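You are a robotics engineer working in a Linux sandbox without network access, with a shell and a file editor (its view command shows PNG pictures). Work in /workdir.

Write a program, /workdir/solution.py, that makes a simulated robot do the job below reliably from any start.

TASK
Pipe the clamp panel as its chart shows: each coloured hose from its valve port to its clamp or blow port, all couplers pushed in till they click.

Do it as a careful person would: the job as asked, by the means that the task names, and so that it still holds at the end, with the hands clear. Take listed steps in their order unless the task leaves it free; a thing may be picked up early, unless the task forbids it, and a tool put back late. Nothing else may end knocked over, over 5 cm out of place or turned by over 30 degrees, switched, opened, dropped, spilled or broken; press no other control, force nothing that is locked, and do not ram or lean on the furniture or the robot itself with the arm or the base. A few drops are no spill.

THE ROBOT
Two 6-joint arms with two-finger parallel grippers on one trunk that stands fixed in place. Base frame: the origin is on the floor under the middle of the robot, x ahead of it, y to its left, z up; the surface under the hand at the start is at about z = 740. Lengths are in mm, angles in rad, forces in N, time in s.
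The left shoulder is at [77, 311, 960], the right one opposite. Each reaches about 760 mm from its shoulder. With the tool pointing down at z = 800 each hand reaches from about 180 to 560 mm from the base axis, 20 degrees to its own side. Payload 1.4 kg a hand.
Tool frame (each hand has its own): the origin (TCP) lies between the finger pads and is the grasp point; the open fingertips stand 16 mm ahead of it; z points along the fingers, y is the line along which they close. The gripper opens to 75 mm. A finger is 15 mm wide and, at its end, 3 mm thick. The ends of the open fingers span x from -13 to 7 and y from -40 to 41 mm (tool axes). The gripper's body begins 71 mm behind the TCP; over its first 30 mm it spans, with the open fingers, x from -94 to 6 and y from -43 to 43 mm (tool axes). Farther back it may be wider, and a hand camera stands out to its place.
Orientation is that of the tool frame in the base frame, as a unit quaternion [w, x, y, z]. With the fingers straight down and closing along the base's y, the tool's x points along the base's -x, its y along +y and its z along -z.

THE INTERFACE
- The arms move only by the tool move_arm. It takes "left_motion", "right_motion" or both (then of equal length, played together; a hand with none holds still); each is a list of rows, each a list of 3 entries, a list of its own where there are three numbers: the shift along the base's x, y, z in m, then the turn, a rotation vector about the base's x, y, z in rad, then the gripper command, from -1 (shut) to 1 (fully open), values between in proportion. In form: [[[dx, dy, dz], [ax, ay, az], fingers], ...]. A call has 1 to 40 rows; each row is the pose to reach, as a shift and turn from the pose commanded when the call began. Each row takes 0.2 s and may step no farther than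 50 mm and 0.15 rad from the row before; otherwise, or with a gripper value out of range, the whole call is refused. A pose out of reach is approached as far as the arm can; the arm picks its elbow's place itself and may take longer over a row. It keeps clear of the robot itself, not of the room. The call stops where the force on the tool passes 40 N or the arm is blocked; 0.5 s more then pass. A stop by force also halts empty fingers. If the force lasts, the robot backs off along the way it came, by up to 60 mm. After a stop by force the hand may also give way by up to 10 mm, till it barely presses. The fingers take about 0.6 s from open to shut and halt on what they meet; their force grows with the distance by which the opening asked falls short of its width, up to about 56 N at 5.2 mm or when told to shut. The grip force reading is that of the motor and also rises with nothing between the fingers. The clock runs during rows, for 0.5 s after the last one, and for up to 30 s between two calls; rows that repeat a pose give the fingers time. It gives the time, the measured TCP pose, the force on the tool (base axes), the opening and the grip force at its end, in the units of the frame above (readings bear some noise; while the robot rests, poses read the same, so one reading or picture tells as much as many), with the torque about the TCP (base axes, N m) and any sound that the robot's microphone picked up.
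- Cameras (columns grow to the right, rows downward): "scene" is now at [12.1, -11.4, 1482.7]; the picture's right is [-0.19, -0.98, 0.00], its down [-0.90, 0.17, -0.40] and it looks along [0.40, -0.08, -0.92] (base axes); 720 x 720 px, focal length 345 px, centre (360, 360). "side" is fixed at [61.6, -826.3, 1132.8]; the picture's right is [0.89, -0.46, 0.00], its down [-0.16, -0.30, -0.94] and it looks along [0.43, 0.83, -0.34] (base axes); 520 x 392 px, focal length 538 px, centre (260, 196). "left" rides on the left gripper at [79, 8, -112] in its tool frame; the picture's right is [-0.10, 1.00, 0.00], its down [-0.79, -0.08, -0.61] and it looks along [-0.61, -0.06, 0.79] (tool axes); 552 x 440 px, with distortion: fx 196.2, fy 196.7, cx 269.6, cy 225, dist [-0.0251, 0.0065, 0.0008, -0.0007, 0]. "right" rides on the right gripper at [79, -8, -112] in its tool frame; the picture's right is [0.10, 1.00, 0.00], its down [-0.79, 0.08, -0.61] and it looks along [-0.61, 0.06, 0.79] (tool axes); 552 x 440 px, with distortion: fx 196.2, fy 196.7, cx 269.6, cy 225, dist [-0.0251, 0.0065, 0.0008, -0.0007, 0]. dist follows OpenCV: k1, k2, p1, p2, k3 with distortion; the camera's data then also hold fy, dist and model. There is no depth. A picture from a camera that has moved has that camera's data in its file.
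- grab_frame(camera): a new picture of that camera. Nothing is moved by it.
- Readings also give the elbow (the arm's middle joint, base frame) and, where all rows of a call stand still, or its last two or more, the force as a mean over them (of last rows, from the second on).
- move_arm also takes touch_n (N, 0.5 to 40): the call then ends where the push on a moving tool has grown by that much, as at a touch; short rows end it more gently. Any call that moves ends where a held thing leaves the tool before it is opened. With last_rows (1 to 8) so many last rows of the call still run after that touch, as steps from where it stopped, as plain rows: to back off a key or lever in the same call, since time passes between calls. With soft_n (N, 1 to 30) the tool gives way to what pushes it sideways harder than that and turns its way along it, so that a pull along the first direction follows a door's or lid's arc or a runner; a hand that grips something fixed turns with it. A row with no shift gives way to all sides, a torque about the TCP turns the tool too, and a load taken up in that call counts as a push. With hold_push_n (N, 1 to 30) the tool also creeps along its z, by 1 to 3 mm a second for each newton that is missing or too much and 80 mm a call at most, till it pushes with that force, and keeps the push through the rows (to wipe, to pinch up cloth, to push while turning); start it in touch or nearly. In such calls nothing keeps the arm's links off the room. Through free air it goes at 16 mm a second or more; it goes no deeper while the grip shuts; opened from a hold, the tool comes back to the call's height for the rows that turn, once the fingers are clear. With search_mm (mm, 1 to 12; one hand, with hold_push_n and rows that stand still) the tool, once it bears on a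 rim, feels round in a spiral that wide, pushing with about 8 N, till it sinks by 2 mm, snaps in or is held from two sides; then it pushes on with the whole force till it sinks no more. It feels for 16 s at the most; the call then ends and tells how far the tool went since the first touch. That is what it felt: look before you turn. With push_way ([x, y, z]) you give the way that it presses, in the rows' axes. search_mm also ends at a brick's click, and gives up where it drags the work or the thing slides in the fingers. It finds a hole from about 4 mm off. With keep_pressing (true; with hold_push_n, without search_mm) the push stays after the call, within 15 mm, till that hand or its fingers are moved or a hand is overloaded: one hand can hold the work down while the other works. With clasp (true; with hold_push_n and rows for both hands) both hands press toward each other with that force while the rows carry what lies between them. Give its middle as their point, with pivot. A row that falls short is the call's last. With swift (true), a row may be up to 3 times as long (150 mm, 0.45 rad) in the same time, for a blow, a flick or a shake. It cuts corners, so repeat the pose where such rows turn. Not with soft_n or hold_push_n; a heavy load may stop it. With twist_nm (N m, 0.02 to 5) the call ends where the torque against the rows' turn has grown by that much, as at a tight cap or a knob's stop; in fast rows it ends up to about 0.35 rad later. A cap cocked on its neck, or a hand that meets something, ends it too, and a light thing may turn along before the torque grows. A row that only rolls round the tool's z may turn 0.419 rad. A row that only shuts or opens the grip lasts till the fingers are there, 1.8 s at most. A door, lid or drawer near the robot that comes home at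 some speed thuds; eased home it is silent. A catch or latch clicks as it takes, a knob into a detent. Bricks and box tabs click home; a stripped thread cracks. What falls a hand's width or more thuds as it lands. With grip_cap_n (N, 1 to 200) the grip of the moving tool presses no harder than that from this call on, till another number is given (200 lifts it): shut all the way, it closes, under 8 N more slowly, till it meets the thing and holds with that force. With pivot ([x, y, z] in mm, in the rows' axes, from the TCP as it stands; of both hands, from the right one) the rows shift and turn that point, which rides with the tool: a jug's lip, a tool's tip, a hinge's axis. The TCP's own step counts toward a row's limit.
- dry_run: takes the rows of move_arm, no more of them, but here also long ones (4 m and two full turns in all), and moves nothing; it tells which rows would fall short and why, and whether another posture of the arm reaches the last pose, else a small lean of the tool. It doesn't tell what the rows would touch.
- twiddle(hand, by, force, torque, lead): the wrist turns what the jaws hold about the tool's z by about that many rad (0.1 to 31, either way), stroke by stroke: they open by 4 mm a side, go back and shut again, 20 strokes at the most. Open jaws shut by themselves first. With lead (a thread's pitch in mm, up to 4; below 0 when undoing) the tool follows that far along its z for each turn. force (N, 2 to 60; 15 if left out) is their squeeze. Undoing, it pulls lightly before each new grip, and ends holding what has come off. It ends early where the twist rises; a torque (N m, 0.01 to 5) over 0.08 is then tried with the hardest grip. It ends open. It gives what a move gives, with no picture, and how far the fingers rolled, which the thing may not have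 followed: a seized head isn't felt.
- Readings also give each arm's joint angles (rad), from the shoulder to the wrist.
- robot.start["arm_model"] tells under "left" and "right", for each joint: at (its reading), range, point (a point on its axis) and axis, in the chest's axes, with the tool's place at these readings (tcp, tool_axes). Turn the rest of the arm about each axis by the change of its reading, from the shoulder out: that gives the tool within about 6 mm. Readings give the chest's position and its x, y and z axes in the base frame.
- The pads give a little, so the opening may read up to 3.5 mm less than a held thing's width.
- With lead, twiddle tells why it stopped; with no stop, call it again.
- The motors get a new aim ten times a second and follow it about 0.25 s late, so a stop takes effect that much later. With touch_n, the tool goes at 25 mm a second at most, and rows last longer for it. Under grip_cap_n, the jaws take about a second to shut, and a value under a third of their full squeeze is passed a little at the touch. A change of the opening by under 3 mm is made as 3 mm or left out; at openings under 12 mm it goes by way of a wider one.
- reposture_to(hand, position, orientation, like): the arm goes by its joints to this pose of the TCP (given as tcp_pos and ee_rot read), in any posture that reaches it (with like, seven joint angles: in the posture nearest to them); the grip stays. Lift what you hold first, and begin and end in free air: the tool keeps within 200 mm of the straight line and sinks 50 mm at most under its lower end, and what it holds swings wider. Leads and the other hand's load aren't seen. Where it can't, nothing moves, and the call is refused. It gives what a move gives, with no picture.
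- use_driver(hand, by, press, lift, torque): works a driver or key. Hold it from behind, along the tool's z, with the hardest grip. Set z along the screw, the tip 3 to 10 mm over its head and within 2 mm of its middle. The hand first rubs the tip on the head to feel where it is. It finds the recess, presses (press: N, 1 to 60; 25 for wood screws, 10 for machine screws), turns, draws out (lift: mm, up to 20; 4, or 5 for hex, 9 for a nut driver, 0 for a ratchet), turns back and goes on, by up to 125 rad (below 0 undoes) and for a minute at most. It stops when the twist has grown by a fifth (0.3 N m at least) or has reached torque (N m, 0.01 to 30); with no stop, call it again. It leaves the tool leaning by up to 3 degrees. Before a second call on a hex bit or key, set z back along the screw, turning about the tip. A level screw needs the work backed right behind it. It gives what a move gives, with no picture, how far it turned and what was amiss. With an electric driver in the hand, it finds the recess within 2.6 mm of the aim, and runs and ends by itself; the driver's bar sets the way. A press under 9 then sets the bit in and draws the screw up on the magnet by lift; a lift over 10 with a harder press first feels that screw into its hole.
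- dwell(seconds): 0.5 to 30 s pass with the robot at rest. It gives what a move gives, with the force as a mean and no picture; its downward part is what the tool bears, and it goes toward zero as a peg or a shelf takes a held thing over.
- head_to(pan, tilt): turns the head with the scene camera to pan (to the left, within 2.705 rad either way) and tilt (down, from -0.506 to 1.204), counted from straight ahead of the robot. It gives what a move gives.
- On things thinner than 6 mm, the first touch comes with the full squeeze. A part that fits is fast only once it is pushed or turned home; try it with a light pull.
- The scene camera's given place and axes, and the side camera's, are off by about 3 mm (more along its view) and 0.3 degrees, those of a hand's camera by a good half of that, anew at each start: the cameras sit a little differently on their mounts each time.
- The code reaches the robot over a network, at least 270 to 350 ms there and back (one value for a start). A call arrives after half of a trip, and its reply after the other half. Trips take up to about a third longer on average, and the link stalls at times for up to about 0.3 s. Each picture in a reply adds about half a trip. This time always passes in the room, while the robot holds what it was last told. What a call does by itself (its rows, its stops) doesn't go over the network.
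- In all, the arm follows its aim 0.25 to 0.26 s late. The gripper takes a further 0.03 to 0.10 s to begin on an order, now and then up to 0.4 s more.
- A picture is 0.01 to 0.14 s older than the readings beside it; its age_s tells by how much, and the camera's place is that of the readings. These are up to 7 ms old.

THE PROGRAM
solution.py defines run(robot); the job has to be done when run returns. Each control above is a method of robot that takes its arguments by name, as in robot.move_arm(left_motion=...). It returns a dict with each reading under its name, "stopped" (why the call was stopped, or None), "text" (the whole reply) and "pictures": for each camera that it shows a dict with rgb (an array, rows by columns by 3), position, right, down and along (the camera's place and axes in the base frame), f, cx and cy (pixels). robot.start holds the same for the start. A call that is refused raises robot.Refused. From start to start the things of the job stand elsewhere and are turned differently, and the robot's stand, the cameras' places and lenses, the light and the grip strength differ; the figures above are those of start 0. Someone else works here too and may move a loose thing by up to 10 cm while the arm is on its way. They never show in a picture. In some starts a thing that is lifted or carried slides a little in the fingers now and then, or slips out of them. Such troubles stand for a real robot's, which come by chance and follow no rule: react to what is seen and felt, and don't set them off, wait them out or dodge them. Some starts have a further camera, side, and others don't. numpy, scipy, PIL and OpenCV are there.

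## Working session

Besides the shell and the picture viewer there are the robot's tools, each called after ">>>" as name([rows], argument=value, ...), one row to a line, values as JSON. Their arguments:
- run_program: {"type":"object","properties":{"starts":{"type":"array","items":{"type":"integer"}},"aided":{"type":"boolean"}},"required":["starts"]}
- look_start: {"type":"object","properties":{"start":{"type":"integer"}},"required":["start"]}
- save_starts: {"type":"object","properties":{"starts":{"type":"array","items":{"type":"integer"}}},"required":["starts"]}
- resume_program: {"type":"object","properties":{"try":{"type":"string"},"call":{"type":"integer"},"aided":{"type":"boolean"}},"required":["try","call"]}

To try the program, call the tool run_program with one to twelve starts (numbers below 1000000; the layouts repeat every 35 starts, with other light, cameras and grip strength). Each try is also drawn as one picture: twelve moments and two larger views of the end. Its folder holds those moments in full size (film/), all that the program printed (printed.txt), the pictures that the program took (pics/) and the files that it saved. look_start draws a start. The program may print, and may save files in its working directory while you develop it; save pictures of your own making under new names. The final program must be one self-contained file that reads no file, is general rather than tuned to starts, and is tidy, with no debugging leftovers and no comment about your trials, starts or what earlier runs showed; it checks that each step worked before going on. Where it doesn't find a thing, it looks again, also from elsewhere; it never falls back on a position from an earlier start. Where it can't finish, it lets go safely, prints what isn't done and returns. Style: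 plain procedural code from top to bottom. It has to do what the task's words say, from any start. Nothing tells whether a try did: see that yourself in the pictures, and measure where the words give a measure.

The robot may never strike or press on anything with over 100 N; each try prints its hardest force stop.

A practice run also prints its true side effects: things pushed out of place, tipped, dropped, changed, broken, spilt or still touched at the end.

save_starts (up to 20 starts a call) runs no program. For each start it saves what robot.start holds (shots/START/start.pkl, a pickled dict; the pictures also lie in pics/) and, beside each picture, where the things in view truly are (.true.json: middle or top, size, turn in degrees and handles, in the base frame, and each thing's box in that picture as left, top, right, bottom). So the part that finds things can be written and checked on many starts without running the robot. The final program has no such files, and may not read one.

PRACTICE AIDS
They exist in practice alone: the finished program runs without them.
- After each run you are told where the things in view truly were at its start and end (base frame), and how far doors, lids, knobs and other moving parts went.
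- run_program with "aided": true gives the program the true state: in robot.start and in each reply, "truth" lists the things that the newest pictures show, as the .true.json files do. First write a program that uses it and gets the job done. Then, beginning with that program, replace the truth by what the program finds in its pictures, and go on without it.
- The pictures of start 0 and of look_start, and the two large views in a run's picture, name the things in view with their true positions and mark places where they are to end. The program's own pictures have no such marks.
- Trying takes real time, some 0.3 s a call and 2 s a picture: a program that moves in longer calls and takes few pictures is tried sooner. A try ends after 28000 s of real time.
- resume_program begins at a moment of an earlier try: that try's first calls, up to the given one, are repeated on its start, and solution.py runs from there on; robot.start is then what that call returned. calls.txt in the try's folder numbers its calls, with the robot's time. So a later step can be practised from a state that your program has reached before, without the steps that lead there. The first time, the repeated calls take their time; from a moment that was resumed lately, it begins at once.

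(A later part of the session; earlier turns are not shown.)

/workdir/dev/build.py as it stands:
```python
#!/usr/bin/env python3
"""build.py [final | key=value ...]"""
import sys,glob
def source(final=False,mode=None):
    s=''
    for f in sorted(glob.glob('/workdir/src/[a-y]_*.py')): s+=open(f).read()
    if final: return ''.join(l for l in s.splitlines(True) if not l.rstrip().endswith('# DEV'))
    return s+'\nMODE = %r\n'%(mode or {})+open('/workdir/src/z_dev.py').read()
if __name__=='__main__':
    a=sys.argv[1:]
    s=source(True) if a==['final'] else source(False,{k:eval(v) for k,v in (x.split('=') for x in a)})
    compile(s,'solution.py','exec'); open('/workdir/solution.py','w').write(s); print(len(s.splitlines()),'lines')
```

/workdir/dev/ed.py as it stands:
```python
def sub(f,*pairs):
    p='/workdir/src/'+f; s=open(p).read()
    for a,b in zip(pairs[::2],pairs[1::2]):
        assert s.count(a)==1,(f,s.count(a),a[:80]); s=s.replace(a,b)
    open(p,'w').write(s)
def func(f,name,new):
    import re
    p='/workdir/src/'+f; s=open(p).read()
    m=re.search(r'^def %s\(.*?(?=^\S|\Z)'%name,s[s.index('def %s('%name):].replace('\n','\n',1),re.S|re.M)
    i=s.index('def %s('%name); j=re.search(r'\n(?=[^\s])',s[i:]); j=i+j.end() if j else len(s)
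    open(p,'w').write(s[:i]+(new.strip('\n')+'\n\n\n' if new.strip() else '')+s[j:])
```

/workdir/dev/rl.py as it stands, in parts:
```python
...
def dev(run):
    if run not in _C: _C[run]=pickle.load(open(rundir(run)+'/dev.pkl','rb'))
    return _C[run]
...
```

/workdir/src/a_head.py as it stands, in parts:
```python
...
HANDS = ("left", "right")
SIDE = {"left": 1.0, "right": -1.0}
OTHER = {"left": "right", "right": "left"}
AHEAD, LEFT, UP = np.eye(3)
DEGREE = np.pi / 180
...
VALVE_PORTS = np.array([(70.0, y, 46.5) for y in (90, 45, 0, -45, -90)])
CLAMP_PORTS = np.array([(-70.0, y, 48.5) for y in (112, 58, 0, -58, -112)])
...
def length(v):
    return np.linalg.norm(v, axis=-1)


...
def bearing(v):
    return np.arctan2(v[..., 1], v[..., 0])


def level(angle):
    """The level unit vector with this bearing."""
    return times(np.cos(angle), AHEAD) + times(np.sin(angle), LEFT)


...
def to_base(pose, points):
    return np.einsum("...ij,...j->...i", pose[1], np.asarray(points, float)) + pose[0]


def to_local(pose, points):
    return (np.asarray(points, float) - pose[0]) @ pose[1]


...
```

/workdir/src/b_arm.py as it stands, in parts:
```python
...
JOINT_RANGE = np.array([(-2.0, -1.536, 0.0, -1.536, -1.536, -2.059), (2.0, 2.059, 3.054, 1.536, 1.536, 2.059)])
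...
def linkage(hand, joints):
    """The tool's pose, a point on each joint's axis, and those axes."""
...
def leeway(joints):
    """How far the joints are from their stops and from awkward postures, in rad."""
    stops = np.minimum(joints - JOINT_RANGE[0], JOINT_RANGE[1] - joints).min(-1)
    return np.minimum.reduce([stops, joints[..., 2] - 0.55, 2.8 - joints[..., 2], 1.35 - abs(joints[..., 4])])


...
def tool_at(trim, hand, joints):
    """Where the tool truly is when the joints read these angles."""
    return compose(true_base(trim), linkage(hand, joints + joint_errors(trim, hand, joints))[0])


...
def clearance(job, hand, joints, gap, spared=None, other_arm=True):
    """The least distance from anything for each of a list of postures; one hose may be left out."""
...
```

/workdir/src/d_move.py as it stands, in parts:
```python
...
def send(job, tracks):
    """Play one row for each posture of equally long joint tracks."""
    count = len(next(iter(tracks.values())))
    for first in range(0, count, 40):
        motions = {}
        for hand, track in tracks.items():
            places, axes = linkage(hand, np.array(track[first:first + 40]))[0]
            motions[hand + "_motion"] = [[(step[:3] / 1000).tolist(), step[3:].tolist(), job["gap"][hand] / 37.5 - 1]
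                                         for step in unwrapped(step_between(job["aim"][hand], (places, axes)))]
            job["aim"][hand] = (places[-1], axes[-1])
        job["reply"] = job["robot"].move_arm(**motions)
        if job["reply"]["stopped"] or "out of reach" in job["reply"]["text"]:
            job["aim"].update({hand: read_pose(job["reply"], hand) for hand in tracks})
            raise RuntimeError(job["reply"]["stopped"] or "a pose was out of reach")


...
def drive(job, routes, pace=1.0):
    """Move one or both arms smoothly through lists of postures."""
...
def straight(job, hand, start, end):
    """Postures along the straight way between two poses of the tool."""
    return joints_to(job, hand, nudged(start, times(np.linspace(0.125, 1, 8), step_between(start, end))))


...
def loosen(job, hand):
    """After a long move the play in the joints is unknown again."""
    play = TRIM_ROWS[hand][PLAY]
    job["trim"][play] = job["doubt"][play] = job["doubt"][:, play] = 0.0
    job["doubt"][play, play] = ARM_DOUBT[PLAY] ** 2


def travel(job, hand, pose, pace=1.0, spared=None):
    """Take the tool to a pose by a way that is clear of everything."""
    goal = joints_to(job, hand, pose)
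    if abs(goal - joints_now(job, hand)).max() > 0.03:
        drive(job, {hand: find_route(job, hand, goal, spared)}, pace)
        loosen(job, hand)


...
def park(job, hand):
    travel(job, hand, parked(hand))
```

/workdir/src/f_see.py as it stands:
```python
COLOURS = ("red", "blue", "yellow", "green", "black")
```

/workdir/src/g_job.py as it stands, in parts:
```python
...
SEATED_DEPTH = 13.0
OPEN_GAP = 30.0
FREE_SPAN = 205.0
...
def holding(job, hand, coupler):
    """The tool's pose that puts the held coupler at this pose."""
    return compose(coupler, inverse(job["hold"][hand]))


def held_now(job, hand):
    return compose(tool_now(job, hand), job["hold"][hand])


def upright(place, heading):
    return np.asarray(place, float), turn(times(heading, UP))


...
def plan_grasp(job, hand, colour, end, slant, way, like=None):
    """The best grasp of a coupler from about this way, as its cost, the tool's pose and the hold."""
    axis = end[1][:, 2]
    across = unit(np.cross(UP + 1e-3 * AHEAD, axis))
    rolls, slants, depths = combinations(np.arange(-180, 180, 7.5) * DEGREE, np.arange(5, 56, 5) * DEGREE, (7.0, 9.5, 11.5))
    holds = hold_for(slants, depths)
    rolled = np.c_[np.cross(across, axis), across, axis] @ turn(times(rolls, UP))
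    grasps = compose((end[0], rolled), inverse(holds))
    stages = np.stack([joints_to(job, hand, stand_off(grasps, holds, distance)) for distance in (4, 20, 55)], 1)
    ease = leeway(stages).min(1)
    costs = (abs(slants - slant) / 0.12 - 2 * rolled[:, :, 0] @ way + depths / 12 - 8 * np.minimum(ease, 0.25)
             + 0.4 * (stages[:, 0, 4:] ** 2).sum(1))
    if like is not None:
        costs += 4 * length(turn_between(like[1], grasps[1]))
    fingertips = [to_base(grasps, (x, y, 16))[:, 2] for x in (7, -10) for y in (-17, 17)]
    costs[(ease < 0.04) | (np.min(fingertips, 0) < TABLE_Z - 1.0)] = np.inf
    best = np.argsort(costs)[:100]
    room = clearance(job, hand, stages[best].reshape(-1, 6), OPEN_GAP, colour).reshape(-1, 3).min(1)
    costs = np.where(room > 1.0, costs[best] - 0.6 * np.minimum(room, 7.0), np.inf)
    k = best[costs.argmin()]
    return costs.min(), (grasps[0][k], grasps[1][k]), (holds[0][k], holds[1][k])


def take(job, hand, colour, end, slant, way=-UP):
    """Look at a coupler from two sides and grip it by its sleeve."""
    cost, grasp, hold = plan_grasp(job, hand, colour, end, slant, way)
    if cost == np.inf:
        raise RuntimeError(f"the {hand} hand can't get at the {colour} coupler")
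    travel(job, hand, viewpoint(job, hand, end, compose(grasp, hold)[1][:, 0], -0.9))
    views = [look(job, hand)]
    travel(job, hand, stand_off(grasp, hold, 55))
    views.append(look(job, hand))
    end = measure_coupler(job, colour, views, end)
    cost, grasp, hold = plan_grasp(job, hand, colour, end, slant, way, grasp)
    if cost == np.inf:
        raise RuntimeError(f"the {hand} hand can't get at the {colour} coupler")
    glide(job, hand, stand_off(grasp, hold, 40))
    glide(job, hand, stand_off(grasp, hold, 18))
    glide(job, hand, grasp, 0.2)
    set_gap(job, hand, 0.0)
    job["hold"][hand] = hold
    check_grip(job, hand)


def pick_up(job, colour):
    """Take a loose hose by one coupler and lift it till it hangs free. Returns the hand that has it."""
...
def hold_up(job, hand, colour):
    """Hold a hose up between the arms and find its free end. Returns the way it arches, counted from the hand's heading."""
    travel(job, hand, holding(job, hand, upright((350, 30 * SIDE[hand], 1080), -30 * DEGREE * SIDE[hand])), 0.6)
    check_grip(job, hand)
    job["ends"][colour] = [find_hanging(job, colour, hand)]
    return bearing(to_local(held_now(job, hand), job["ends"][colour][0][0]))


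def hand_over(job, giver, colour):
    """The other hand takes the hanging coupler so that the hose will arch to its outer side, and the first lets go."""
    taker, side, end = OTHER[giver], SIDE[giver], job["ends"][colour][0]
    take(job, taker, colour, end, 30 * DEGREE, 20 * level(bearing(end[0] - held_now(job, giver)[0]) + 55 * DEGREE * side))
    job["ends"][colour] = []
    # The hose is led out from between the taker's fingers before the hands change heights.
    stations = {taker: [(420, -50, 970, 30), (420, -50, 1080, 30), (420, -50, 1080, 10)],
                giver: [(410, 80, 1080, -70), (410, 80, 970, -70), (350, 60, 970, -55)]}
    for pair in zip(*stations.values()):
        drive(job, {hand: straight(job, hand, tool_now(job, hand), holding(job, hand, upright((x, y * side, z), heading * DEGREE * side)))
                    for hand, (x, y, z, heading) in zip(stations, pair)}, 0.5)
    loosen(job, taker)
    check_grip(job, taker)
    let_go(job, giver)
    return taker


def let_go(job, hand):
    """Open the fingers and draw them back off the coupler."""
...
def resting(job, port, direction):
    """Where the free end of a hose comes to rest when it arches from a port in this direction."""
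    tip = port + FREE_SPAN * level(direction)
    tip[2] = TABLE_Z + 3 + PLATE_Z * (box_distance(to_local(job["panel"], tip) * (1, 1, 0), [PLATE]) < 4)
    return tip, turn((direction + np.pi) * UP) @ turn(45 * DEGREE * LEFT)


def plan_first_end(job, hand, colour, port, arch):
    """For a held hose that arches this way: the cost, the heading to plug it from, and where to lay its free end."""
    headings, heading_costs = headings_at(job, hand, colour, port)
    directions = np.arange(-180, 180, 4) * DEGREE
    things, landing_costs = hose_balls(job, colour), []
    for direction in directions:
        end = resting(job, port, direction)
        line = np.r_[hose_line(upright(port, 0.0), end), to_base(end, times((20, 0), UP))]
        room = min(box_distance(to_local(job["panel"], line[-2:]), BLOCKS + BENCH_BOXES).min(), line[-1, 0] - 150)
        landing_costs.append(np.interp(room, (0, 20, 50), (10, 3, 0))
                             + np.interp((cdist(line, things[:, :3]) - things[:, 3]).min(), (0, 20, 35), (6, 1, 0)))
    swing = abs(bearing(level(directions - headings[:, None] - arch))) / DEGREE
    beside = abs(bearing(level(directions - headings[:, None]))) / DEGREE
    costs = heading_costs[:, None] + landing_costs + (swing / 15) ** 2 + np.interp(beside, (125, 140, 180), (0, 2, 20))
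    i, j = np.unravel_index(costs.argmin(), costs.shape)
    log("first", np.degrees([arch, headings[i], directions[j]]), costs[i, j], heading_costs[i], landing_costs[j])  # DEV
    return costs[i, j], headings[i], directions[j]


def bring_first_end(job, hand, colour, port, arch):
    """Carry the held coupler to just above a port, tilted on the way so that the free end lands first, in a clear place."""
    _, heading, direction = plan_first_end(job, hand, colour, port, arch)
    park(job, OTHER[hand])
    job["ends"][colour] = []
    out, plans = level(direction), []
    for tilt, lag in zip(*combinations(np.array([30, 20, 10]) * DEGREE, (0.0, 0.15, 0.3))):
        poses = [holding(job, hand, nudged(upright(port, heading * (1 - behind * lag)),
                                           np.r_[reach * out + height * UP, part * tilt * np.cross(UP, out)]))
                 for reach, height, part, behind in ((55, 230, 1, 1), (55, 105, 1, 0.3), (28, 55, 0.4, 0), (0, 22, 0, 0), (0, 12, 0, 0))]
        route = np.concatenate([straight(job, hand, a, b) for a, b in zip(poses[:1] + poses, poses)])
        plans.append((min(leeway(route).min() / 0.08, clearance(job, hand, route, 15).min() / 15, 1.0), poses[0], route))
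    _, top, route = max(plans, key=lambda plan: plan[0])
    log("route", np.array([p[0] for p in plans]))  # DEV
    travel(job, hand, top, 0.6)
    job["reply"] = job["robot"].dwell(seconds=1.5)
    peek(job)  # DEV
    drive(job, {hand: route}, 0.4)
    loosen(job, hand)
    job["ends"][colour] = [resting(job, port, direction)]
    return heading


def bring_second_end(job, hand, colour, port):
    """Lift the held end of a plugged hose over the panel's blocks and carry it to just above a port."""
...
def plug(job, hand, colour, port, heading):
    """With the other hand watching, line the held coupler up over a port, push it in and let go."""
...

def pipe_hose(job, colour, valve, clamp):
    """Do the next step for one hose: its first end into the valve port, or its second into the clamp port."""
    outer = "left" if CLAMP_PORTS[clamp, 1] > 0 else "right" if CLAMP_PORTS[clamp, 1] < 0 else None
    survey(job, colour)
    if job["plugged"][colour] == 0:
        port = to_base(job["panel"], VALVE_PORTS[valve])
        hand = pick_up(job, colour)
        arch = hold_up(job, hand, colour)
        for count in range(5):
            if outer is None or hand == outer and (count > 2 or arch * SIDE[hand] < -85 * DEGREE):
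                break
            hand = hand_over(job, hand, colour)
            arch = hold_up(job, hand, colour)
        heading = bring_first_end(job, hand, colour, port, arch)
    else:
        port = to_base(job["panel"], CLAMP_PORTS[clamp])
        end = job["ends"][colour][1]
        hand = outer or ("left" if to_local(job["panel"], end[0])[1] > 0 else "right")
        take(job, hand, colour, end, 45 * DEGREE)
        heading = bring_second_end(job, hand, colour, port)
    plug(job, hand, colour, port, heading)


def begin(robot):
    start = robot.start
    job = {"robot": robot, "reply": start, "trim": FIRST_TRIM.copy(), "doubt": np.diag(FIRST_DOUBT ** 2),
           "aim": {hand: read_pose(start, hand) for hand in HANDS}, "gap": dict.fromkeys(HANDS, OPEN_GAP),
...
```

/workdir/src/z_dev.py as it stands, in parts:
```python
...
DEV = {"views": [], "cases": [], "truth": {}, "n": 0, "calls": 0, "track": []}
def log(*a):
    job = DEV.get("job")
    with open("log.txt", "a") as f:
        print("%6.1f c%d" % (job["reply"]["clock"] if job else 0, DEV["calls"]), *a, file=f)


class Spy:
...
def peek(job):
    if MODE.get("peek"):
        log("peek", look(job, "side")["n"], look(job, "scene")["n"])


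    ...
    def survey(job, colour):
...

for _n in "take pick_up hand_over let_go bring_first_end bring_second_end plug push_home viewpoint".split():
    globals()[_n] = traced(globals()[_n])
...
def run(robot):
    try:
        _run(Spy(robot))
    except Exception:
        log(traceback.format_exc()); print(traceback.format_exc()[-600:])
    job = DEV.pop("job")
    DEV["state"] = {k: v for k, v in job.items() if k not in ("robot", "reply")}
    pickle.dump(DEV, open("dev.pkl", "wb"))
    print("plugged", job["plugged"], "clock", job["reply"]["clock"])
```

>>> run_program(starts=[12], aided=true)

```text
start 12: the program ran to its end; ended at 72 s after 37 calls; force stops 0; side effects: none; picture: runs/021_start12/film.png
truly, at the start (base frame, mm): red air hose middle [371.0, -314.0, 745.0]; red coupler middle [505.0, -354.0, 748.0], turned -108.0 degrees; red coupler middle [239.0, -267.0, 748.0], turned -108.0 degrees; blue air hose middle [387.0, 180.0, 745.0]; blue coupler middle [527.0, 166.0, 748.0], turned -94.0 degrees; blue coupler middle [247.0, 186.0, 748.0], turned -94.0 degrees; yellow air hose middle [378.0, -236.0, 745.0]; yellow coupler middle [515.0, -267.0, 748.0], turned -104.0 degrees; yellow coupler middle [244.0, -197.0, 748.0], turned -104.0 degrees; green air hose middle [459.0, 300.0, 745.0]; green coupler middle [598.0, 285.0, 748.0], turned -95.0 degrees; green coupler middle [319.0, 307.0, 748.0], turned -95.0 degrees; black air hose middle [453.0, 245.0, 745.0]; black coupler middle [593.0, 228.0, 748.0], turned -95.0 degrees; black coupler middle [314.0, 252.0, 748.0], turned -95.0 degrees; black knurled nut middle [290.0, -455.0, 748.0], turned -90.0 degrees
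truly, at the end (base frame, mm): red air hose middle [371.0, -314.0, 745.0]; red coupler middle [505.0, -354.0, 748.0], turned -108.0 degrees; red coupler middle [239.0, -267.0, 748.0], turned -108.0 degrees; blue air hose middle [387.0, 180.0, 745.0]; blue coupler middle [527.0, 166.0, 748.0], turned -94.0 degrees; blue coupler middle [247.0, 186.0, 748.0], turned -94.0 degrees; yellow air hose middle [382.0, -236.0, 745.0]; yellow coupler middle [519.0, -267.0, 748.0], turned -105.0 degrees; yellow coupler middle [248.0, -196.0, 748.0], turned -105.0 degrees; green air hose middle [459.0, 300.0, 745.0]; green coupler middle [598.0, 285.0, 748.0], turned -95.0 degrees; green coupler middle [319.0, 307.0, 748.0], turned -95.0 degrees; black air hose middle [453.0, 245.0, 745.0]; black coupler middle [593.0, 228.0, 748.0], turned -95.0 degrees; black coupler middle [314.0, 252.0, 748.0], turned -95.0 degrees; black knurled nut middle [290.0, -455.0, 748.0], turned -90.0 degrees
solution.py", line 567, in drive
    send(job, {hand: np.stack([np.interp(parts * marks[hand][-1], marks[hand], angles) for angles in track.T], -1)
    ~~~~^^^^^^^^^^^^^^^^^^^^^^^^^^^^^^^^^^^^^^^^^^^^^^^^^^^^^^^^^^^^^^^^^^^^^^^^^^^^^^^^^^^^^^^^^^^^^^^^^^^^^^^^^^
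               for hand, track in tracks.items()})
               ^^^^^^^^^^^^^^^^^^^^^^^^^^^^^^^^^^^
  File "solution.py", line 548, in send
    raise RuntimeError(job["reply"]["stopped"] or "a pose was out of reach")
RuntimeError: stopped in row 5 (right hand): the held thing left the tool; the commanded pose is now the measured one

plugged {'red': 0, 'blue': 0, 'yellow': 0, 'green': 0, 'black': 0} clock 72.1
```

```bash
cd /workdir/dev; ./lq 021 | tail -n +20
```

```text
(no output)
```

```bash
cd /workdir/dev; grep -v "^  *File\|^    " ../runs/021_start12/log.txt | tail -12 | cut -c1-200; cat > t_x.py <<'E'
from rl import *
for run in ('019','020','021'):
    d=dev(run); tr=d['state']['trim']
    for h,b,a,n in d['track'][14:20]:
        print(run,h,tool_at(tr,h,a)[0],tool_at(tr,h,n)[0],tool_at(tr,h,n)[1][:,2].round(2))
E
python3 t_x.py; ls ../runs/021_start12/film
```

```text
  50.6 c27 survey yellow [(array([ 184.4, -262. ,    8. ]), array([-1. ,  0.3,  0. ])), (array([-125.4, -182. ,    8. ]), array([ 1. , -0.3,  0. ]))]
  50.6 c28 peek 15
  50.6 c28 pick_up yellow
  50.6 c28 take right yellow
  50.6 c28 viewpoint right
  56.6 c30    look 16 right True 21/23 [-1.4  0.2  1.4] [ 0.1 -0.  -0.1]
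  61.9 c32    look 17 right True 22/25 [-0.7 -0.4 -0.5] [ 0.2 -0.1 -0.2]
  61.9 c32    case free yellow true-guess [0. 0. 0.] [-0.  0.]
  70.2 c37    ! None stopped in row 5 (right hand): the held thing left the tool; the commanded pose is now the measured one
  72.1 c37 Traceback (most recent call last):
RuntimeError: stopped in row 5 (right hand): the held thing left the tool; the commanded pose is now the measured one

019 right [ 318.6 -202.1  820.6] [ 318.4 -203.1  819.6] [ 0.3  0.7 -0.6]
019 right [ 271.5 -198.4  815.4] [ 272.3 -198.8  815.9] [-0.6  0.1 -0.8]
019 right [ 267.  -197.1  800.1] [ 267.  -197.7  800.5] [-0.6  0.1 -0.8]
019 right [ 262.7 -195.4  778. ] [ 262.7 -196.2  778.8] [-0.6  0.1 -0.8]
019 right [ 258.3 -194.2  759.7] [ 257.7 -195.2  760.4] [-0.6  0.1 -0.8]
019 right [ 330.9 -218.3 1113.1] [ 329.1 -219.1 1111.1] [ 0.8  0.2 -0.6]
020 right [ 318.  -201.4  819.6] [ 317.3 -203.   819.2] [ 0.3  0.7 -0.6]
020 right [ 271.1 -197.6  814.3] [ 271.4 -198.2  814.3] [-0.6  0.1 -0.8]
020 right [ 267.2 -196.1  799.4] [ 267.4 -196.4  800.1] [-0.6  0.1 -0.8]
020 right [ 262.  -194.9  776.9] [ 262.5 -195.5  777.4] [-0.6  0.1 -0.8]
020 right [ 257.4 -193.6  759.1] [ 256.8 -194.3  760.1] [-0.6  0.1 -0.8]
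020 right [ 331.3 -217.1 1112. ] [ 329.6 -217.6 1110. ] [ 0.8  0.2 -0.6]
021 right [ 318.  -201.2  819.6] [ 317.9 -202.1  819.1] [ 0.3  0.7 -0.6]
021 right [ 271.3 -197.6  814.3] [ 271.8 -197.7  814.2] [-0.6  0.1 -0.8]
021 right [ 267.1 -196.5  799.7] [ 267.4 -196.5  801. ] [-0.6  0.1 -0.8]
021 right [ 261.9 -195.2  776.2] [ 262.  -195.2  777.6] [-0.6  0.1 -0.8]
021 right [ 258.  -194.   758.2] [ 257.4 -195.1  759. ] [-0.6  0.1 -0.8]
00_0s.png
01_3s.png
02_11s.png
03_19s.png
04_27s.png
05_34s.png
06_51s.png
07_51s.png
08_57s.png
09_62s.png
10_69s.png
11_72s.png
```

```bash
cd /workdir/src; PYTHONPATH=../dev python3 - <<'E'
from ed import *
f='g_job.py'
func(f,'run','''
def recover(job):
    for hand in HANDS:
        if job["hold"][hand] is not None:
            let_go(job, hand)
    for hand in HANDS:
        park(job, hand)


def run(robot):
    job = begin(robot)
    for k in (2, 3, 4, 1, 0):
        mishaps = 0
        while job["plugged"][COLOURS[k]] < 2 and mishaps < 2:
            try:
                pipe_hose(job, COLOURS[k], k, k)
            except RuntimeError as trouble:
                log("TROUBLE", trouble)  # DEV
                peek(job)  # DEV
                mishaps += 1
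                recover(job)
    survey(job, COLOURS[0])
''')
sub(f,'''    job["hold"][hand] = hold
''','''    job["hold"][hand] = hold
    log("   grip", job["reply"][hand + "_finger_gap"], job["reply"][hand + "_gripper_force"], to_local(held_now(job, hand), to_base(end, 32 * UP)), hold[0], held_now(job, hand)[1][:, 0], "%.1f" % cost)  # DEV
''')
sub('z_dev.py','print(traceback.format_exc()[-600:])','print(traceback.format_exc()[-200:])')
E
cd ../dev; python3 build.py truth=1 peek=1
```

```text
1246 lines
```

>>> run_program(starts=[12], aided=true)

```text
start 12: the program ran to its end; ended at 767 s after 367 calls; force stops 0; side effects: air hose blue is still touched; picture: runs/022_start12/film.png
truly, at the start (base frame, mm): red air hose middle [371.0, -314.0, 745.0]; red coupler middle [505.0, -354.0, 748.0], turned -108.0 degrees; red coupler middle [239.0, -267.0, 748.0], turned -108.0 degrees; blue air hose middle [387.0, 180.0, 745.0]; blue coupler middle [527.0, 166.0, 748.0], turned -94.0 degrees; blue coupler middle [247.0, 186.0, 748.0], turned -94.0 degrees; yellow air hose middle [378.0, -236.0, 745.0]; yellow coupler middle [515.0, -267.0, 748.0], turned -104.0 degrees; yellow coupler middle [244.0, -197.0, 748.0], turned -104.0 degrees; green air hose middle [459.0, 300.0, 745.0]; green coupler middle [598.0, 285.0, 748.0], turned -95.0 degrees; green coupler middle [319.0, 307.0, 748.0], turned -95.0 degrees; black air hose middle [453.0, 245.0, 745.0]; black coupler middle [593.0, 228.0, 748.0], turned -95.0 degrees; black coupler middle [314.0, 252.0, 748.0], turned -95.0 degrees; black knurled nut middle [290.0, -455.0, 748.0], turned -90.0 degrees
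truly, at the end (base frame, mm): red air hose middle [371.0, -314.0, 745.0]; red coupler middle [505.0, -354.0, 748.0], turned -108.0 degrees; red coupler middle [239.0, -267.0, 748.0], turned -108.0 degrees; blue air hose middle [410.0, 42.0, 795.0]; blue coupler middle [387.0, -58.0, 775.0], turned -110.0 degrees; blue coupler middle [364.0, 152.0, 753.0], turned 149.0 degrees; yellow air hose middle [345.0, -12.0, 863.0]; yellow coupler middle [280.0, -10.0, 794.0], turned -40.0 degrees; yellow coupler middle [420.0, -10.0, 794.0], turned 13.0 degrees; green air hose middle [338.0, -76.0, 841.0]; green coupler middle [329.0, -164.0, 756.0], turned -174.0 degrees; green coupler middle [402.0, 11.0, 846.0], turned 126.0 degrees; black air hose middle [430.0, 44.0, 784.0]; black coupler middle [373.0, -43.0, 762.0], turned -116.0 degrees; black coupler middle [388.0, 134.0, 757.0], turned 99.0 degrees
^^^^^^^^^^^^^^^^^^^^^^^^^^^^^^^^^^^^^^^^^^^^
  File "solution.py", line 548, in send
    raise RuntimeError(job["reply"]["stopped"] or "a pose was out of reach")
RuntimeError: a pose was out of reach

plugged {'red': 0, 'blue': 0, 'yellow': 2, 'green': 0, 'black': 0} clock 766.5
```

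```bash
cd /workdir/dev; ./lq 022 | grep -v "case held\|push 14"
```

```text
  50.6 c27 survey yellow [(([ 184.4, -262. ,    8. ]), ([-1. ,  0.3,  0. ])), (([-125.4, -182. ,    8. ]), ([ 1. , -0.3,  0. ]))]
  50.6 c28 peek 15
  50.6 c28 pick_up yellow
  50.6 c28 take right yellow
  70.2 c36    grip 14.6 59.8 [-0.4  0.3 33. ] [19.6  0.  27.8] [-0. -0. -1.] -5.8
  85.8 c43 arch [ 123.   -45.2 -111.4] -20.0
  85.8 c43 first [-20.2  98.   76. ] 0.014368351800017533 0.0 0.0
  97.8 c48 peek 21 22
 104.7 c49 plug right yellow
 142.3 c70 survey yellow [(([70. , -0. , 33.5]), ([0., 0., 1.])), (([122.2, 191.9,   3.5]), ([-0.2, -0.6,  0.8]))]
 142.3 c71 peek 30
 142.3 c71 take left yellow
 161.4 c79    grip 15.0 59.7 [-0.1 -1.2 31.6] [17.7  0.  27.6] [ 0.2 -0.8 -0.5] -6.2
 161.4 c79 second -86.0 [0.]
 170.3 c82 plug left yellow
 193.1 c96    push 18 reached 13.6 [-1.1  6.4] true (([  0. ,   0. , -14.5]), 1) F [0.7, -1.2, 17.3]
 207.6 c104 survey green [(([267.9, 293.3,   8. ]), ([-1. ,  0.1,  0. ])), (([-50.9, 318.7,   8. ]), ([ 1. , -0.1,  0. ]))]
 207.6 c105 peek 40
 207.6 c105 pick_up green
 207.6 c105 take left green
 226.4 c113    grip 14.6 59.9 [-0.2 -0.3 32.8] [24.1  0.  23.9] [-0.  0. -1.] -4.3
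 242.1 c120 arch [ 129.8   23.5 -109.5] 10.0
 242.1 c120 hand_over left green
 242.1 c120 take right green
 263.7 c128    grip 15.0 60.5 [-1.3  0.6 31.1] [24.2  0.  22.1] [0.8 0.6 0.2] -45.2
 285.2 c139 arch [  17.3   92.3 -104.2] 79.0
 285.2 c139 hand_over right green
 285.2 c139 take left green
 305.6 c147    grip 0.0 41.4 [ 0.   0.5 32.6] [22.2  0.  24.1] [ 0.9  0.3 -0.3] -33.4
 305.6 c147 TROUBLE the left hand doesn't hold a coupler
 305.6 c149 peek 53 54
 311.3 c152    ! thud, thud, thud None
 323.1 c158 survey green [(([ 17.8, -55. ,  12.9]), ([0.7, 0.2, 0.7])), (([-22.5, 145.6,  10.2]), ([ 0.9, -0.3,  0.4]))]
 323.1 c159 peek 58
 323.1 c159 pick_up green
 323.1 c159 take left green
 330.2 c161    look 59 left False 8/25 [0. 0. 0.] [0. 0. 0.]
 343.6 c167    grip 15.0 59.8 [ 5.6  4.2 31.2] [22.2  0.  24.1] [ 0.4 -0.1 -0.9] -7.4
 357.0 c174 arch [  35.   -85.  -119.3] -68.0
 357.0 c174 hand_over left green
 357.0 c174 take right green
 382.1 c182    grip 0.0 45.9 [ 0.5 -0.7 32.5] [20.   0.  25.9] [ 0.9 -0.5  0.1] -41.2
 382.1 c182 TROUBLE the right hand doesn't hold a coupler
 382.1 c184 peek 66 67
 382.1 c185    ! thud, thud None
 400.7 c193 survey black [(([262.9, 236.3,   8. ]), ([-1. ,  0.1,  0. ])), (([-55.9, 263.7,   8. ]), ([ 1. , -0.1,  0. ]))]
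 400.7 c194 peek 71
 400.7 c194 pick_up black
 400.7 c194 take left black
 419.9 c202    grip 14.6 59.8 [-0.3 -0.9 32.2] [24.1  0.  23.9] [ 0. -0. -1.] -4.3
 435.3 c209 arch [ 126.4   33.7 -111.1] 15.0
 435.3 c209 hand_over left black
 435.3 c209 take right black
 456.3 c217    grip 14.7 59.6 [-1.  -0.7 32.1] [24.2  0.  22.1] [0.8 0.6 0.2] -45.0
 477.8 c227    look 80 left False 3/7 [0. 0. 0.] [0. 0. 0.]
 477.8 c228 arch [  13.4   96.9 -105.3] 82.0
 477.8 c228 hand_over right black
 477.8 c228 take left black
 498.4 c236    grip 0.0 41.1 [-0.4  0.4 31.8] [17.7  0.  27.6] [ 0.9  0.3 -0.3] -33.2
 498.4 c236 TROUBLE the left hand doesn't hold a coupler
 498.4 c238 peek 84 85
 504.3 c241    ! thud, thud None
 516.1 c247 survey black [(([ 23.4, -55.3,  13. ]), ([0.6, 0.2, 0.8])), (([-17.8, 131.2,  10.5]), ([ 0.9, -0.2,  0.4]))]
 516.1 c248 peek 89
 516.1 c248 pick_up black
 516.1 c248 take left black
 535.9 c256    grip 15.1 59.8 [ 6.4  3.3 35.6] [22.2  0.  24.1] [ 0.4 -0.1 -0.9] -7.4
 549.3 c263 arch [  39.4  -84.6 -123.8] -65.0
 549.3 c263 hand_over left black
 549.3 c263 take right black
 571.2 c271    grip 14.7 59.4 [ 0.1  0.1 31.8] [22.2  0.  24.1] [ 0.9 -0.4  0.1] -41.4
 593.2 c282 arch [ 11.1  80.1 -95.6] 82.0
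 593.2 c282 hand_over right black
 593.2 c282 take left black
 612.1 c290    grip 0.0 46.2 [-0.4 -0.8 33.3] [24.2  0.  22.1] [ 0.8  0.4 -0.5] -34.7
 612.1 c290 TROUBLE the left hand doesn't hold a coupler
 612.1 c292 peek 102 103
 618.2 c295    ! thud None
 630.7 c301 survey blue [(([197. , 177.2,   8. ]), ([-1.,  0.,  0.])), (([-121.9,  197.7,    8. ]), ([ 1. , -0.1,  0. ]))]
 630.7 c302 peek 107
 630.7 c302 pick_up blue
 630.7 c302 take left blue
 651.3 c310    grip 14.6 59.6 [ 1.  -1.  33.5] [19.6  0.  27.8] [-0. -0. -1.] -5.2
 666.3 c317 arch [ 131.8   22.3 -108.4] 10.0
 666.3 c317 hand_over left blue
 666.3 c317 take right blue
 686.1 c325    grip 15.0 60.3 [-0.5  0.2 32.7] [24.2  0.  22.1] [0.8 0.6 0.1] -45.2
 707.1 c336 arch [  14.9   97.5 -106.4] 81.0
 707.1 c336 hand_over right blue
 707.1 c336 take left blue
 724.6 c344    grip 0.0 40.5 [ 0.3  0.  33.1] [20.   0.  25.9] [ 0.9  0.3 -0.3] -32.9
 724.6 c344 TROUBLE the left hand doesn't hold a coupler
 724.6 c346 peek 120 121
 730.4 c349    ! thud, thud, thud None
 742.0 c355 survey blue [(([ 21.9, -52.5,   8.5]), ([0.6, 0.2, 0.8])), (([-19. , 134.3,   9.9]), ([ 0.9, -0.2,  0.4]))]
 742.0 c356 peek 125
 742.0 c356 pick_up blue
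 742.0 c356 take right blue
 750.0 c358    look 126 right False 4/15 [0. 0. 0.] [0. 0. 0.]
 763.2 c364    grip 0.0 46.1 [10.3  5.7 36.5] [19.6  0.  27.8] [ 0.4  0.3 -0.9] -5.9
 763.2 c364 TROUBLE the right hand doesn't hold a coupler
 763.2 c366 peek 128 129
 763.2 c367    text ["right hand out of reach, approached as far as the arm can: row 1 (row 1: the arm can't take that pose from this posture; short by 0.0 mm and 0.07 ra
 766.5 c367 Traceback (most recent call last):
RuntimeError: the right hand doesn't hold a coupler

During handling of the above exception, another exception occurred:

Traceback (most recent call last):
RuntimeError: a pose was out of reach
```

```bash
cd /workdir/dev; python3 rl.py 022 48,49,50,51,52,53 3 1.0
```

```text
(no output)
```

View /workdir/view/a.png

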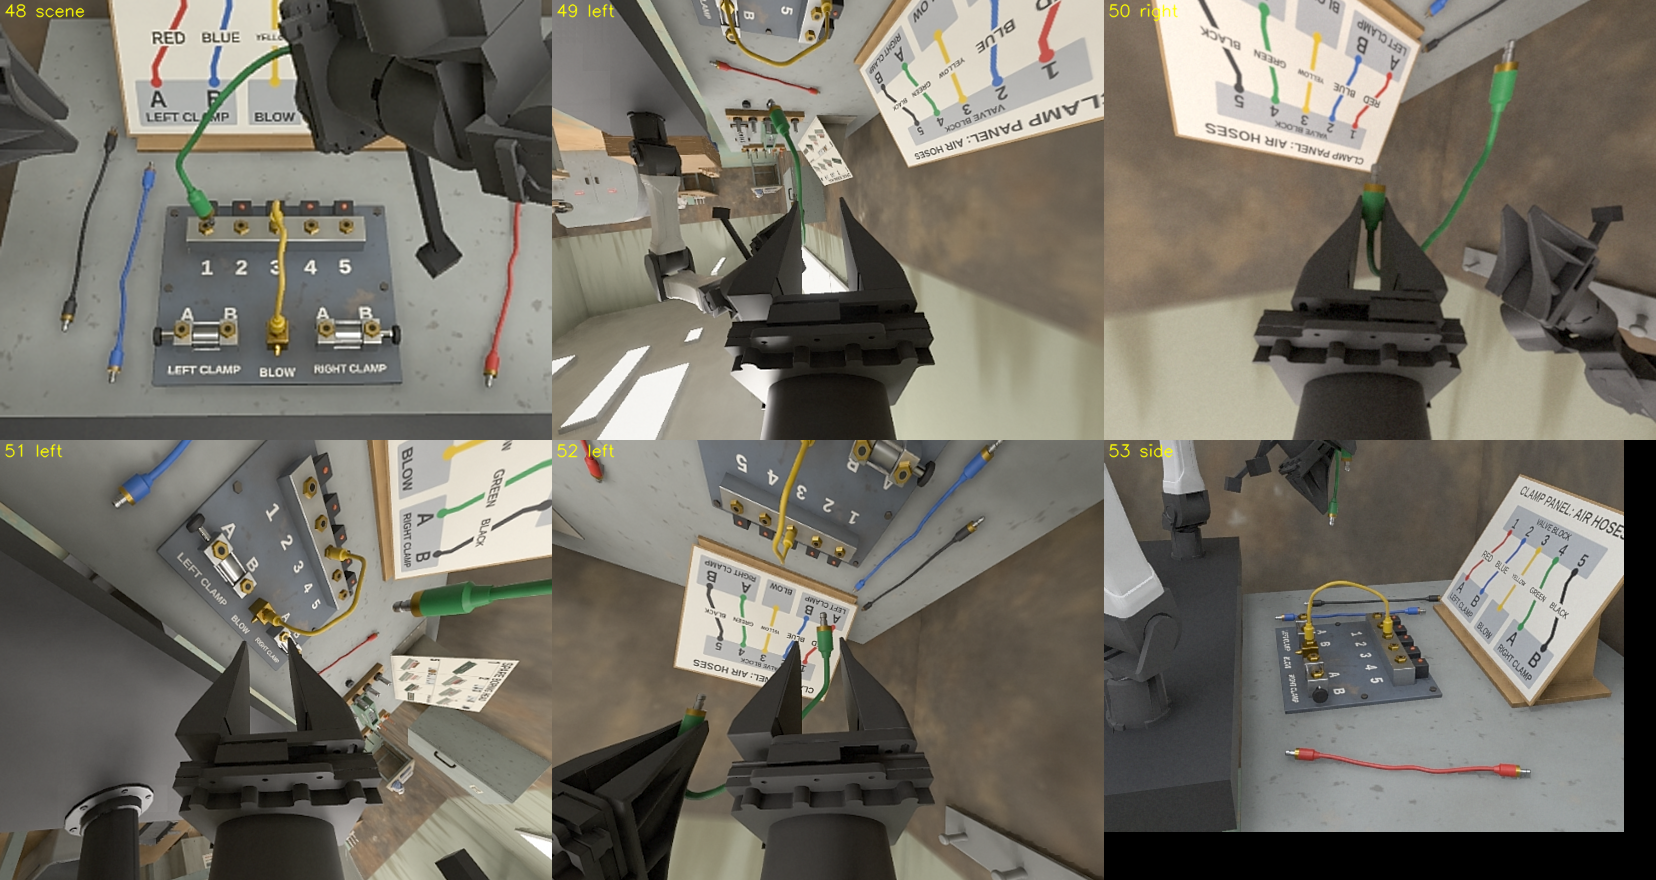

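```bash
cd /workdir/src; PYTHONPATH=../dev python3 - <<'E'
from ed import *
f='g_job.py'
sub(f,'room = clearance(job, hand, stages[best].reshape(-1, 6), OPEN_GAP, colour)','room = clearance(job, hand, stages[best].reshape(-1, 6), job["gap"][hand], colour)',
'OPEN_GAP = 30.0','OPEN_GAP, WIDE_GAP = 30.0, 65.0',
'''    take(job, taker, colour, end, 30 * DEGREE, 20 * level(bearing(end[0] - held_now(job, giver)[0]) + 55 * DEGREE * side))
''','''    job["gap"][taker] = WIDE_GAP
    take(job, taker, colour, end, 30 * DEGREE, 20 * level(bearing(end[0] - held_now(job, giver)[0]) + (np.pi - arch) * side))
''','def hand_over(job, giver, colour):','def hand_over(job, giver, colour, arch):',
'so that the hose will arch to its outer side,','so that the hose will arch this far to its side,',
'(swing / 15) ** 2','(swing / 30) ** 2',
'''Returns the way it arches, counted from the hand's heading."""''','''Returns where that hangs in the held coupler's frame."""''',
'''return bearing(to_local(held_now(job, hand), job["ends"][colour][0][0]))''','''return to_local(held_now(job, hand), job["ends"][colour][0][0])''',
'(420, -50, 1080, 30), (420, -50, 1080, 10)]','(420, -50, 1080, 30)]',
'(410, 80, 970, -70), (350, 60, 970, -55)]','(400, 78, 970, -70)]')
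func(f,'bring_first_end','''
def bring_first_end(job, hand, colour, port, hang):
    """Set a hose's hanging end down in a clear place, and carry the held one round it to just above a port."""
    _, heading, direction = plan_first_end(job, hand, colour, port, bearing(hang))
    park(job, OTHER[hand])
    job["ends"][colour] = []
    rest, plans = resting(job, port, direction), []
    for first in heading + np.arange(-40, 41, 8) * DEGREE:
        out = level(first + bearing(hang))
        places = [rest[0] - span * out + height * UP for span, height in
                  ((length(hang[:2]), 135 - hang[2]), (length(hang[:2]), -hang[2]), (FREE_SPAN - 25, port[2] + 20 - rest[0][2]))]
        poses = [holding(job, hand, upright(*pair)) for pair in zip(places + [port + 20 * UP, port + 12 * UP], [first] * 3 + [heading] * 2)]
        route = np.concatenate([straight(job, hand, a, b) for a, b in zip(poses[:1] + poses, poses)])
        ease = min(leeway(route).min() / 0.06, clearance(job, hand, route, 15).min() / 15, 1.0)
        plans.append((ease + 0.5 * out @ level(direction), poses[0], route))
    _, top, route = max(plans, key=lambda plan: plan[0])
    log("route", np.array([p[0] for p in plans]) * 10)  # DEV
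    travel(job, hand, top, 0.6)
    job["reply"] = job["robot"].dwell(seconds=1.5)
    peek(job)  # DEV
    drive(job, {hand: route}, 0.4)
    loosen(job, hand)
    job["ends"][colour] = [rest]
    return heading
''')
func(f,'pipe_hose','''
def pipe_hose(job, colour, valve, clamp):
    """Do the next step for one hose: its first end into the valve port, or its second into the clamp port."""
    outer = "left" if CLAMP_PORTS[clamp, 1] > 0 else "right" if CLAMP_PORTS[clamp, 1] < 0 else None
    hand = next((hand for hand in HANDS if job["hold"][hand] is not None), None)
    if hand is None:
        survey(job, colour)
    if job["plugged"][colour] == 0:
        port = to_base(job["panel"], VALVE_PORTS[valve])
        hand = hand or pick_up(job, colour)
        hang = hold_up(job, hand, colour)
        for count in range(5):
            if outer is None or hand == outer and (count > 2 or bearing(hang) * SIDE[hand] < -50 * DEGREE):
                break
            hand = hand_over(job, hand, colour, (50 if hand == outer else 105) * DEGREE)
            hang = hold_up(job, hand, colour)
        heading = bring_first_end(job, hand, colour, port, hang)
    else:
        port = to_base(job["panel"], CLAMP_PORTS[clamp])
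        if hand is None:
            end = job["ends"][colour][1]
            hand = outer or ("left" if to_local(job["panel"], end[0])[1] > 0 else "right")
            take(job, hand, colour, end, 45 * DEGREE)
        heading = bring_second_end(job, hand, colour, port)
    plug(job, hand, colour, port, heading)
''')
func(f,'recover','''
def recover(job):
    for hand in HANDS:
        if job["hold"][hand] is not None and job["reply"][hand + "_finger_gap"] < 12:
            let_go(job, hand)
    for hand in HANDS:
        if job["hold"][hand] is None:
            park(job, hand)
''')
sub('d_move.py','linkage(hand, np.array(track[first:first + 40]))[0]','linkage(hand, np.clip(track[first:first + 40], JOINT_RANGE[0] + 0.02, JOINT_RANGE[1] - 0.02))[0]')
sub(f,'''                recover(job)
''','''                recover(job)
        if mishaps > 1: break  # DEV
''')
E
cd ../dev; python3 build.py truth=1 peek=1
```

```text
1254 lines
```

>>> run_program(starts=[12], aided=true)

```text
start 12: the program ran to its end; ended at 350 s after 179 calls; force stops 0; side effects: none; picture: runs/023_start12/film.png
truly, at the start (base frame, mm): red air hose middle [371.0, -314.0, 745.0]; red coupler middle [505.0, -354.0, 748.0], turned -108.0 degrees; red coupler middle [239.0, -267.0, 748.0], turned -108.0 degrees; blue air hose middle [387.0, 180.0, 745.0]; blue coupler middle [527.0, 166.0, 748.0], turned -94.0 degrees; blue coupler middle [247.0, 186.0, 748.0], turned -94.0 degrees; yellow air hose middle [378.0, -236.0, 745.0]; yellow coupler middle [515.0, -267.0, 748.0], turned -104.0 degrees; yellow coupler middle [244.0, -197.0, 748.0], turned -104.0 degrees; green air hose middle [459.0, 300.0, 745.0]; green coupler middle [598.0, 285.0, 748.0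], turned -95.0 degrees; green coupler middle [319.0, 307.0, 748.0], turned -95.0 degrees; black air hose middle [453.0, 245.0, 745.0]; black coupler middle [593.0, 228.0, 748.0], turned -95.0 degrees; black coupler middle [314.0, 252.0, 748.0], turned -95.0 degrees; black knurled nut middle [290.0, -455.0, 748.0], turned -90.0 degrees
truly, at the end (base frame, mm): red air hose middle [371.0, -314.0, 745.0]; red coupler middle [505.0, -354.0, 748.0], turned -108.0 degrees; red coupler middle [239.0, -267.0, 748.0], turned -108.0 degrees; blue air hose middle [387.0, 177.0, 745.0]; blue coupler middle [527.0, 165.0, 748.0], turned -91.0 degrees; blue coupler middle [247.0, 187.0, 748.0], turned -97.0 degrees; yellow air hose middle [348.0, -9.0, 864.0]; yellow coupler middle [280.0, -10.0, 794.0], turned -44.0 degrees; yellow coupler middle [420.0, -10.0, 794.0], turned 6.0 degrees; green air hose middle [445.0, 23.0, 837.0]; green coupler middle [420.0, -55.0, 794.0], turned -139.0 degrees; green coupler middle [478.0, 106.0, 760.0], turned 135.0 degrees; black air hose middle [453.0, 245.0, 745.0]; black coupler middle [593.0, 228.0, 748.0], turned -95.0 degrees; black coupler middle [314.0, 252.0, 748.0], turned -95.0 degrees; black knurled nut middle [290.0, -455.0, 748.0], turned -90.0 degrees
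plugged {'red': 0, 'blue': 0, 'yellow': 2, 'green': 1, 'black': 0} clock 339.3
```

```bash
cd /workdir/dev; ./lq 023 | grep -v "case held\|push 14\| take \|pick_up\| plug " | tail -n +11
```

```text
 196.2 c99    push 18 reached 15.3 [-2.4  6.9] true (([  0. ,   0. , -14.5]), 1) F [0.2, -1.5, 14.8]
 211.1 c107 survey green [(([267.9, 293.3,   8. ]), ([-1. ,  0.1,  0. ])), (([-50.9, 318.7,   8. ]), ([ 1. , -0.1,  0. ]))]
 211.1 c108 peek 42
 229.8 c116    grip 14.6 60.4 [ 0.4  0.2 31. ] [24.1  0.  23.9] [ 0.  0. -1.] -4.3
 245.5 c123 arch [ 131.4   22.4 -110.4] 10.0
 245.5 c123 hand_over left green
 267.3 c131    grip 14.6 60.0 [-0.9  0.1 32.2] [24.2  0.  22.1] [0.6 0.8 0.1] -45.4
 285.3 c141 arch [ 34.7 101.5 -94.2] 71.0
 285.3 c141 first [71.1 10.  64. ] 1.0665774481480168 0.0 0.7406922629656304
 297.2 c146 peek 53 54
 308.7 c149    look 55 left False 4/14 [0. 0. 0.] [0. 0. 0.]
 311.8 c152    look 57 left False 4/13 [0. 0. 0.] [0. 0. 0.]
 339.3 c166 survey green [(([ 70. , -45. ,  33.5]), ([0., 0., 1.])), (([129.6, 119.1,   0.3]), ([-0.1, -0.2,  1. ]))]
 339.3 c167 peek 62
 339.3 c167 TROUBLE the right hand can't get at the green coupler
 339.3 c169 peek 63 64
 339.3 c172 survey green [(([ 70. , -45. ,  33.5]), ([0., 0., 1.])), (([129.6, 119.1,   0.3]), ([-0.1, -0.2,  1. ]))]
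 339.3 c173 peek 68
 339.3 c173 TROUBLE the right hand can't get at the green coupler
 339.3 c175 peek 69 70
 339.3 c178 survey red [(([ 174.1, -349.8,    8. ]), ([-1. ,  0.3,  0. ])), (([-129.9, -250.4,    8. ]), ([ 0.9, -0.3,  0. ]))]
 339.3 c179 peek 74
```

```bash
cd /workdir/src; PYTHONPATH=../dev python3 - <<'E'
from ed import *
f='g_job.py'
sub(f,'''    directions = np.arange(-180, 180, 4) * DEGREE
''','''    directions = np.arange(-180, 180, 4) * DEGREE
    directions = directions[to_local(job["panel"], port)[1] * (level(directions) @ job["panel"][1][:, 1]) > -1]
''','(50 if hand == outer else 105)','(50 if hand == outer else 120)')
sub('z_dev.py','''for _n in''','''_pipe_hose = pipe_hose
def pipe_hose(job, colour, *a):
    DEV.setdefault("states", {})[DEV["calls"]] = pickle.dumps({k: v for k, v in job.items() if k not in ("robot", "reply")})
    log("STEP", colour, job["plugged"][colour])
    _pipe_hose(job, colour, *a)

for _n in''')
E
cd ../dev; python3 build.py truth=1 peek=1
```

```text
1261 lines
```

>>> run_program(starts=[12], aided=true)

```text
start 12: the program ran to its end; ended at 592 s after 297 calls; force stops 0; side effects: none; picture: runs/024_start12/film.png
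truly, at the start (base frame, mm): red air hose middle [371.0, -314.0, 745.0]; red coupler middle [505.0, -354.0, 748.0], turned -108.0 degrees; red coupler middle [239.0, -267.0, 748.0], turned -108.0 degrees; blue air hose middle [387.0, 180.0, 745.0]; blue coupler middle [527.0, 166.0, 748.0], turned -94.0 degrees; blue coupler middle [247.0, 186.0, 748.0], turned -94.0 degrees; yellow air hose middle [378.0, -236.0, 745.0]; yellow coupler middle [515.0, -267.0, 748.0], turned -104.0 degrees; yellow coupler middle [244.0, -197.0, 748.0], turned -104.0 degrees; green air hose middle [459.0, 300.0, 745.0]; green coupler middle [598.0, 285.0, 748.0], turned -95.0 degrees; green coupler middle [319.0, 307.0, 748.0], turned -95.0 degrees; black air hose middle [453.0, 245.0, 745.0]; black coupler middle [593.0, 228.0, 748.0], turned -95.0 degrees; black coupler middle [314.0, 252.0, 748.0], turned -95.0 degrees; black knurled nut middle [290.0, -455.0, 748.0], turned -90.0 degrees
truly, at the end (base frame, mm): red air hose middle [371.0, -314.0, 745.0]; red coupler middle [505.0, -354.0, 748.0], turned -108.0 degrees; red coupler middle [239.0, -267.0, 748.0], turned -108.0 degrees; blue air hose middle [387.0, 177.0, 745.0]; blue coupler middle [527.0, 165.0, 748.0], turned -91.0 degrees; blue coupler middle [247.0, 187.0, 748.0], turned -96.0 degrees; yellow air hose middle [348.0, -8.0, 864.0]; yellow coupler middle [280.0, -10.0, 794.0], turned -45.0 degrees; yellow coupler middle [420.0, -10.0, 795.0], turned 7.0 degrees; green air hose middle [352.0, -62.0, 862.0]; green coupler middle [420.0, -55.0, 795.0], turned -27.0 degrees; green coupler middle [280.0, -68.0, 795.0], turned -111.0 degrees; black air hose middle [340.0, -89.0, 841.0]; black coupler middle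 [420.0, -100.0, 794.0], turned -36.0 degrees; black coupler middle [257.0, -94.0, 767.0], turned -133.0 degrees; black knurled nut middle [290.0, -455.0, 748.0], turned -90.0 degrees
plugged {'red': 0, 'blue': 0, 'yellow': 2, 'green': 2, 'black': 1} clock 580.9
```

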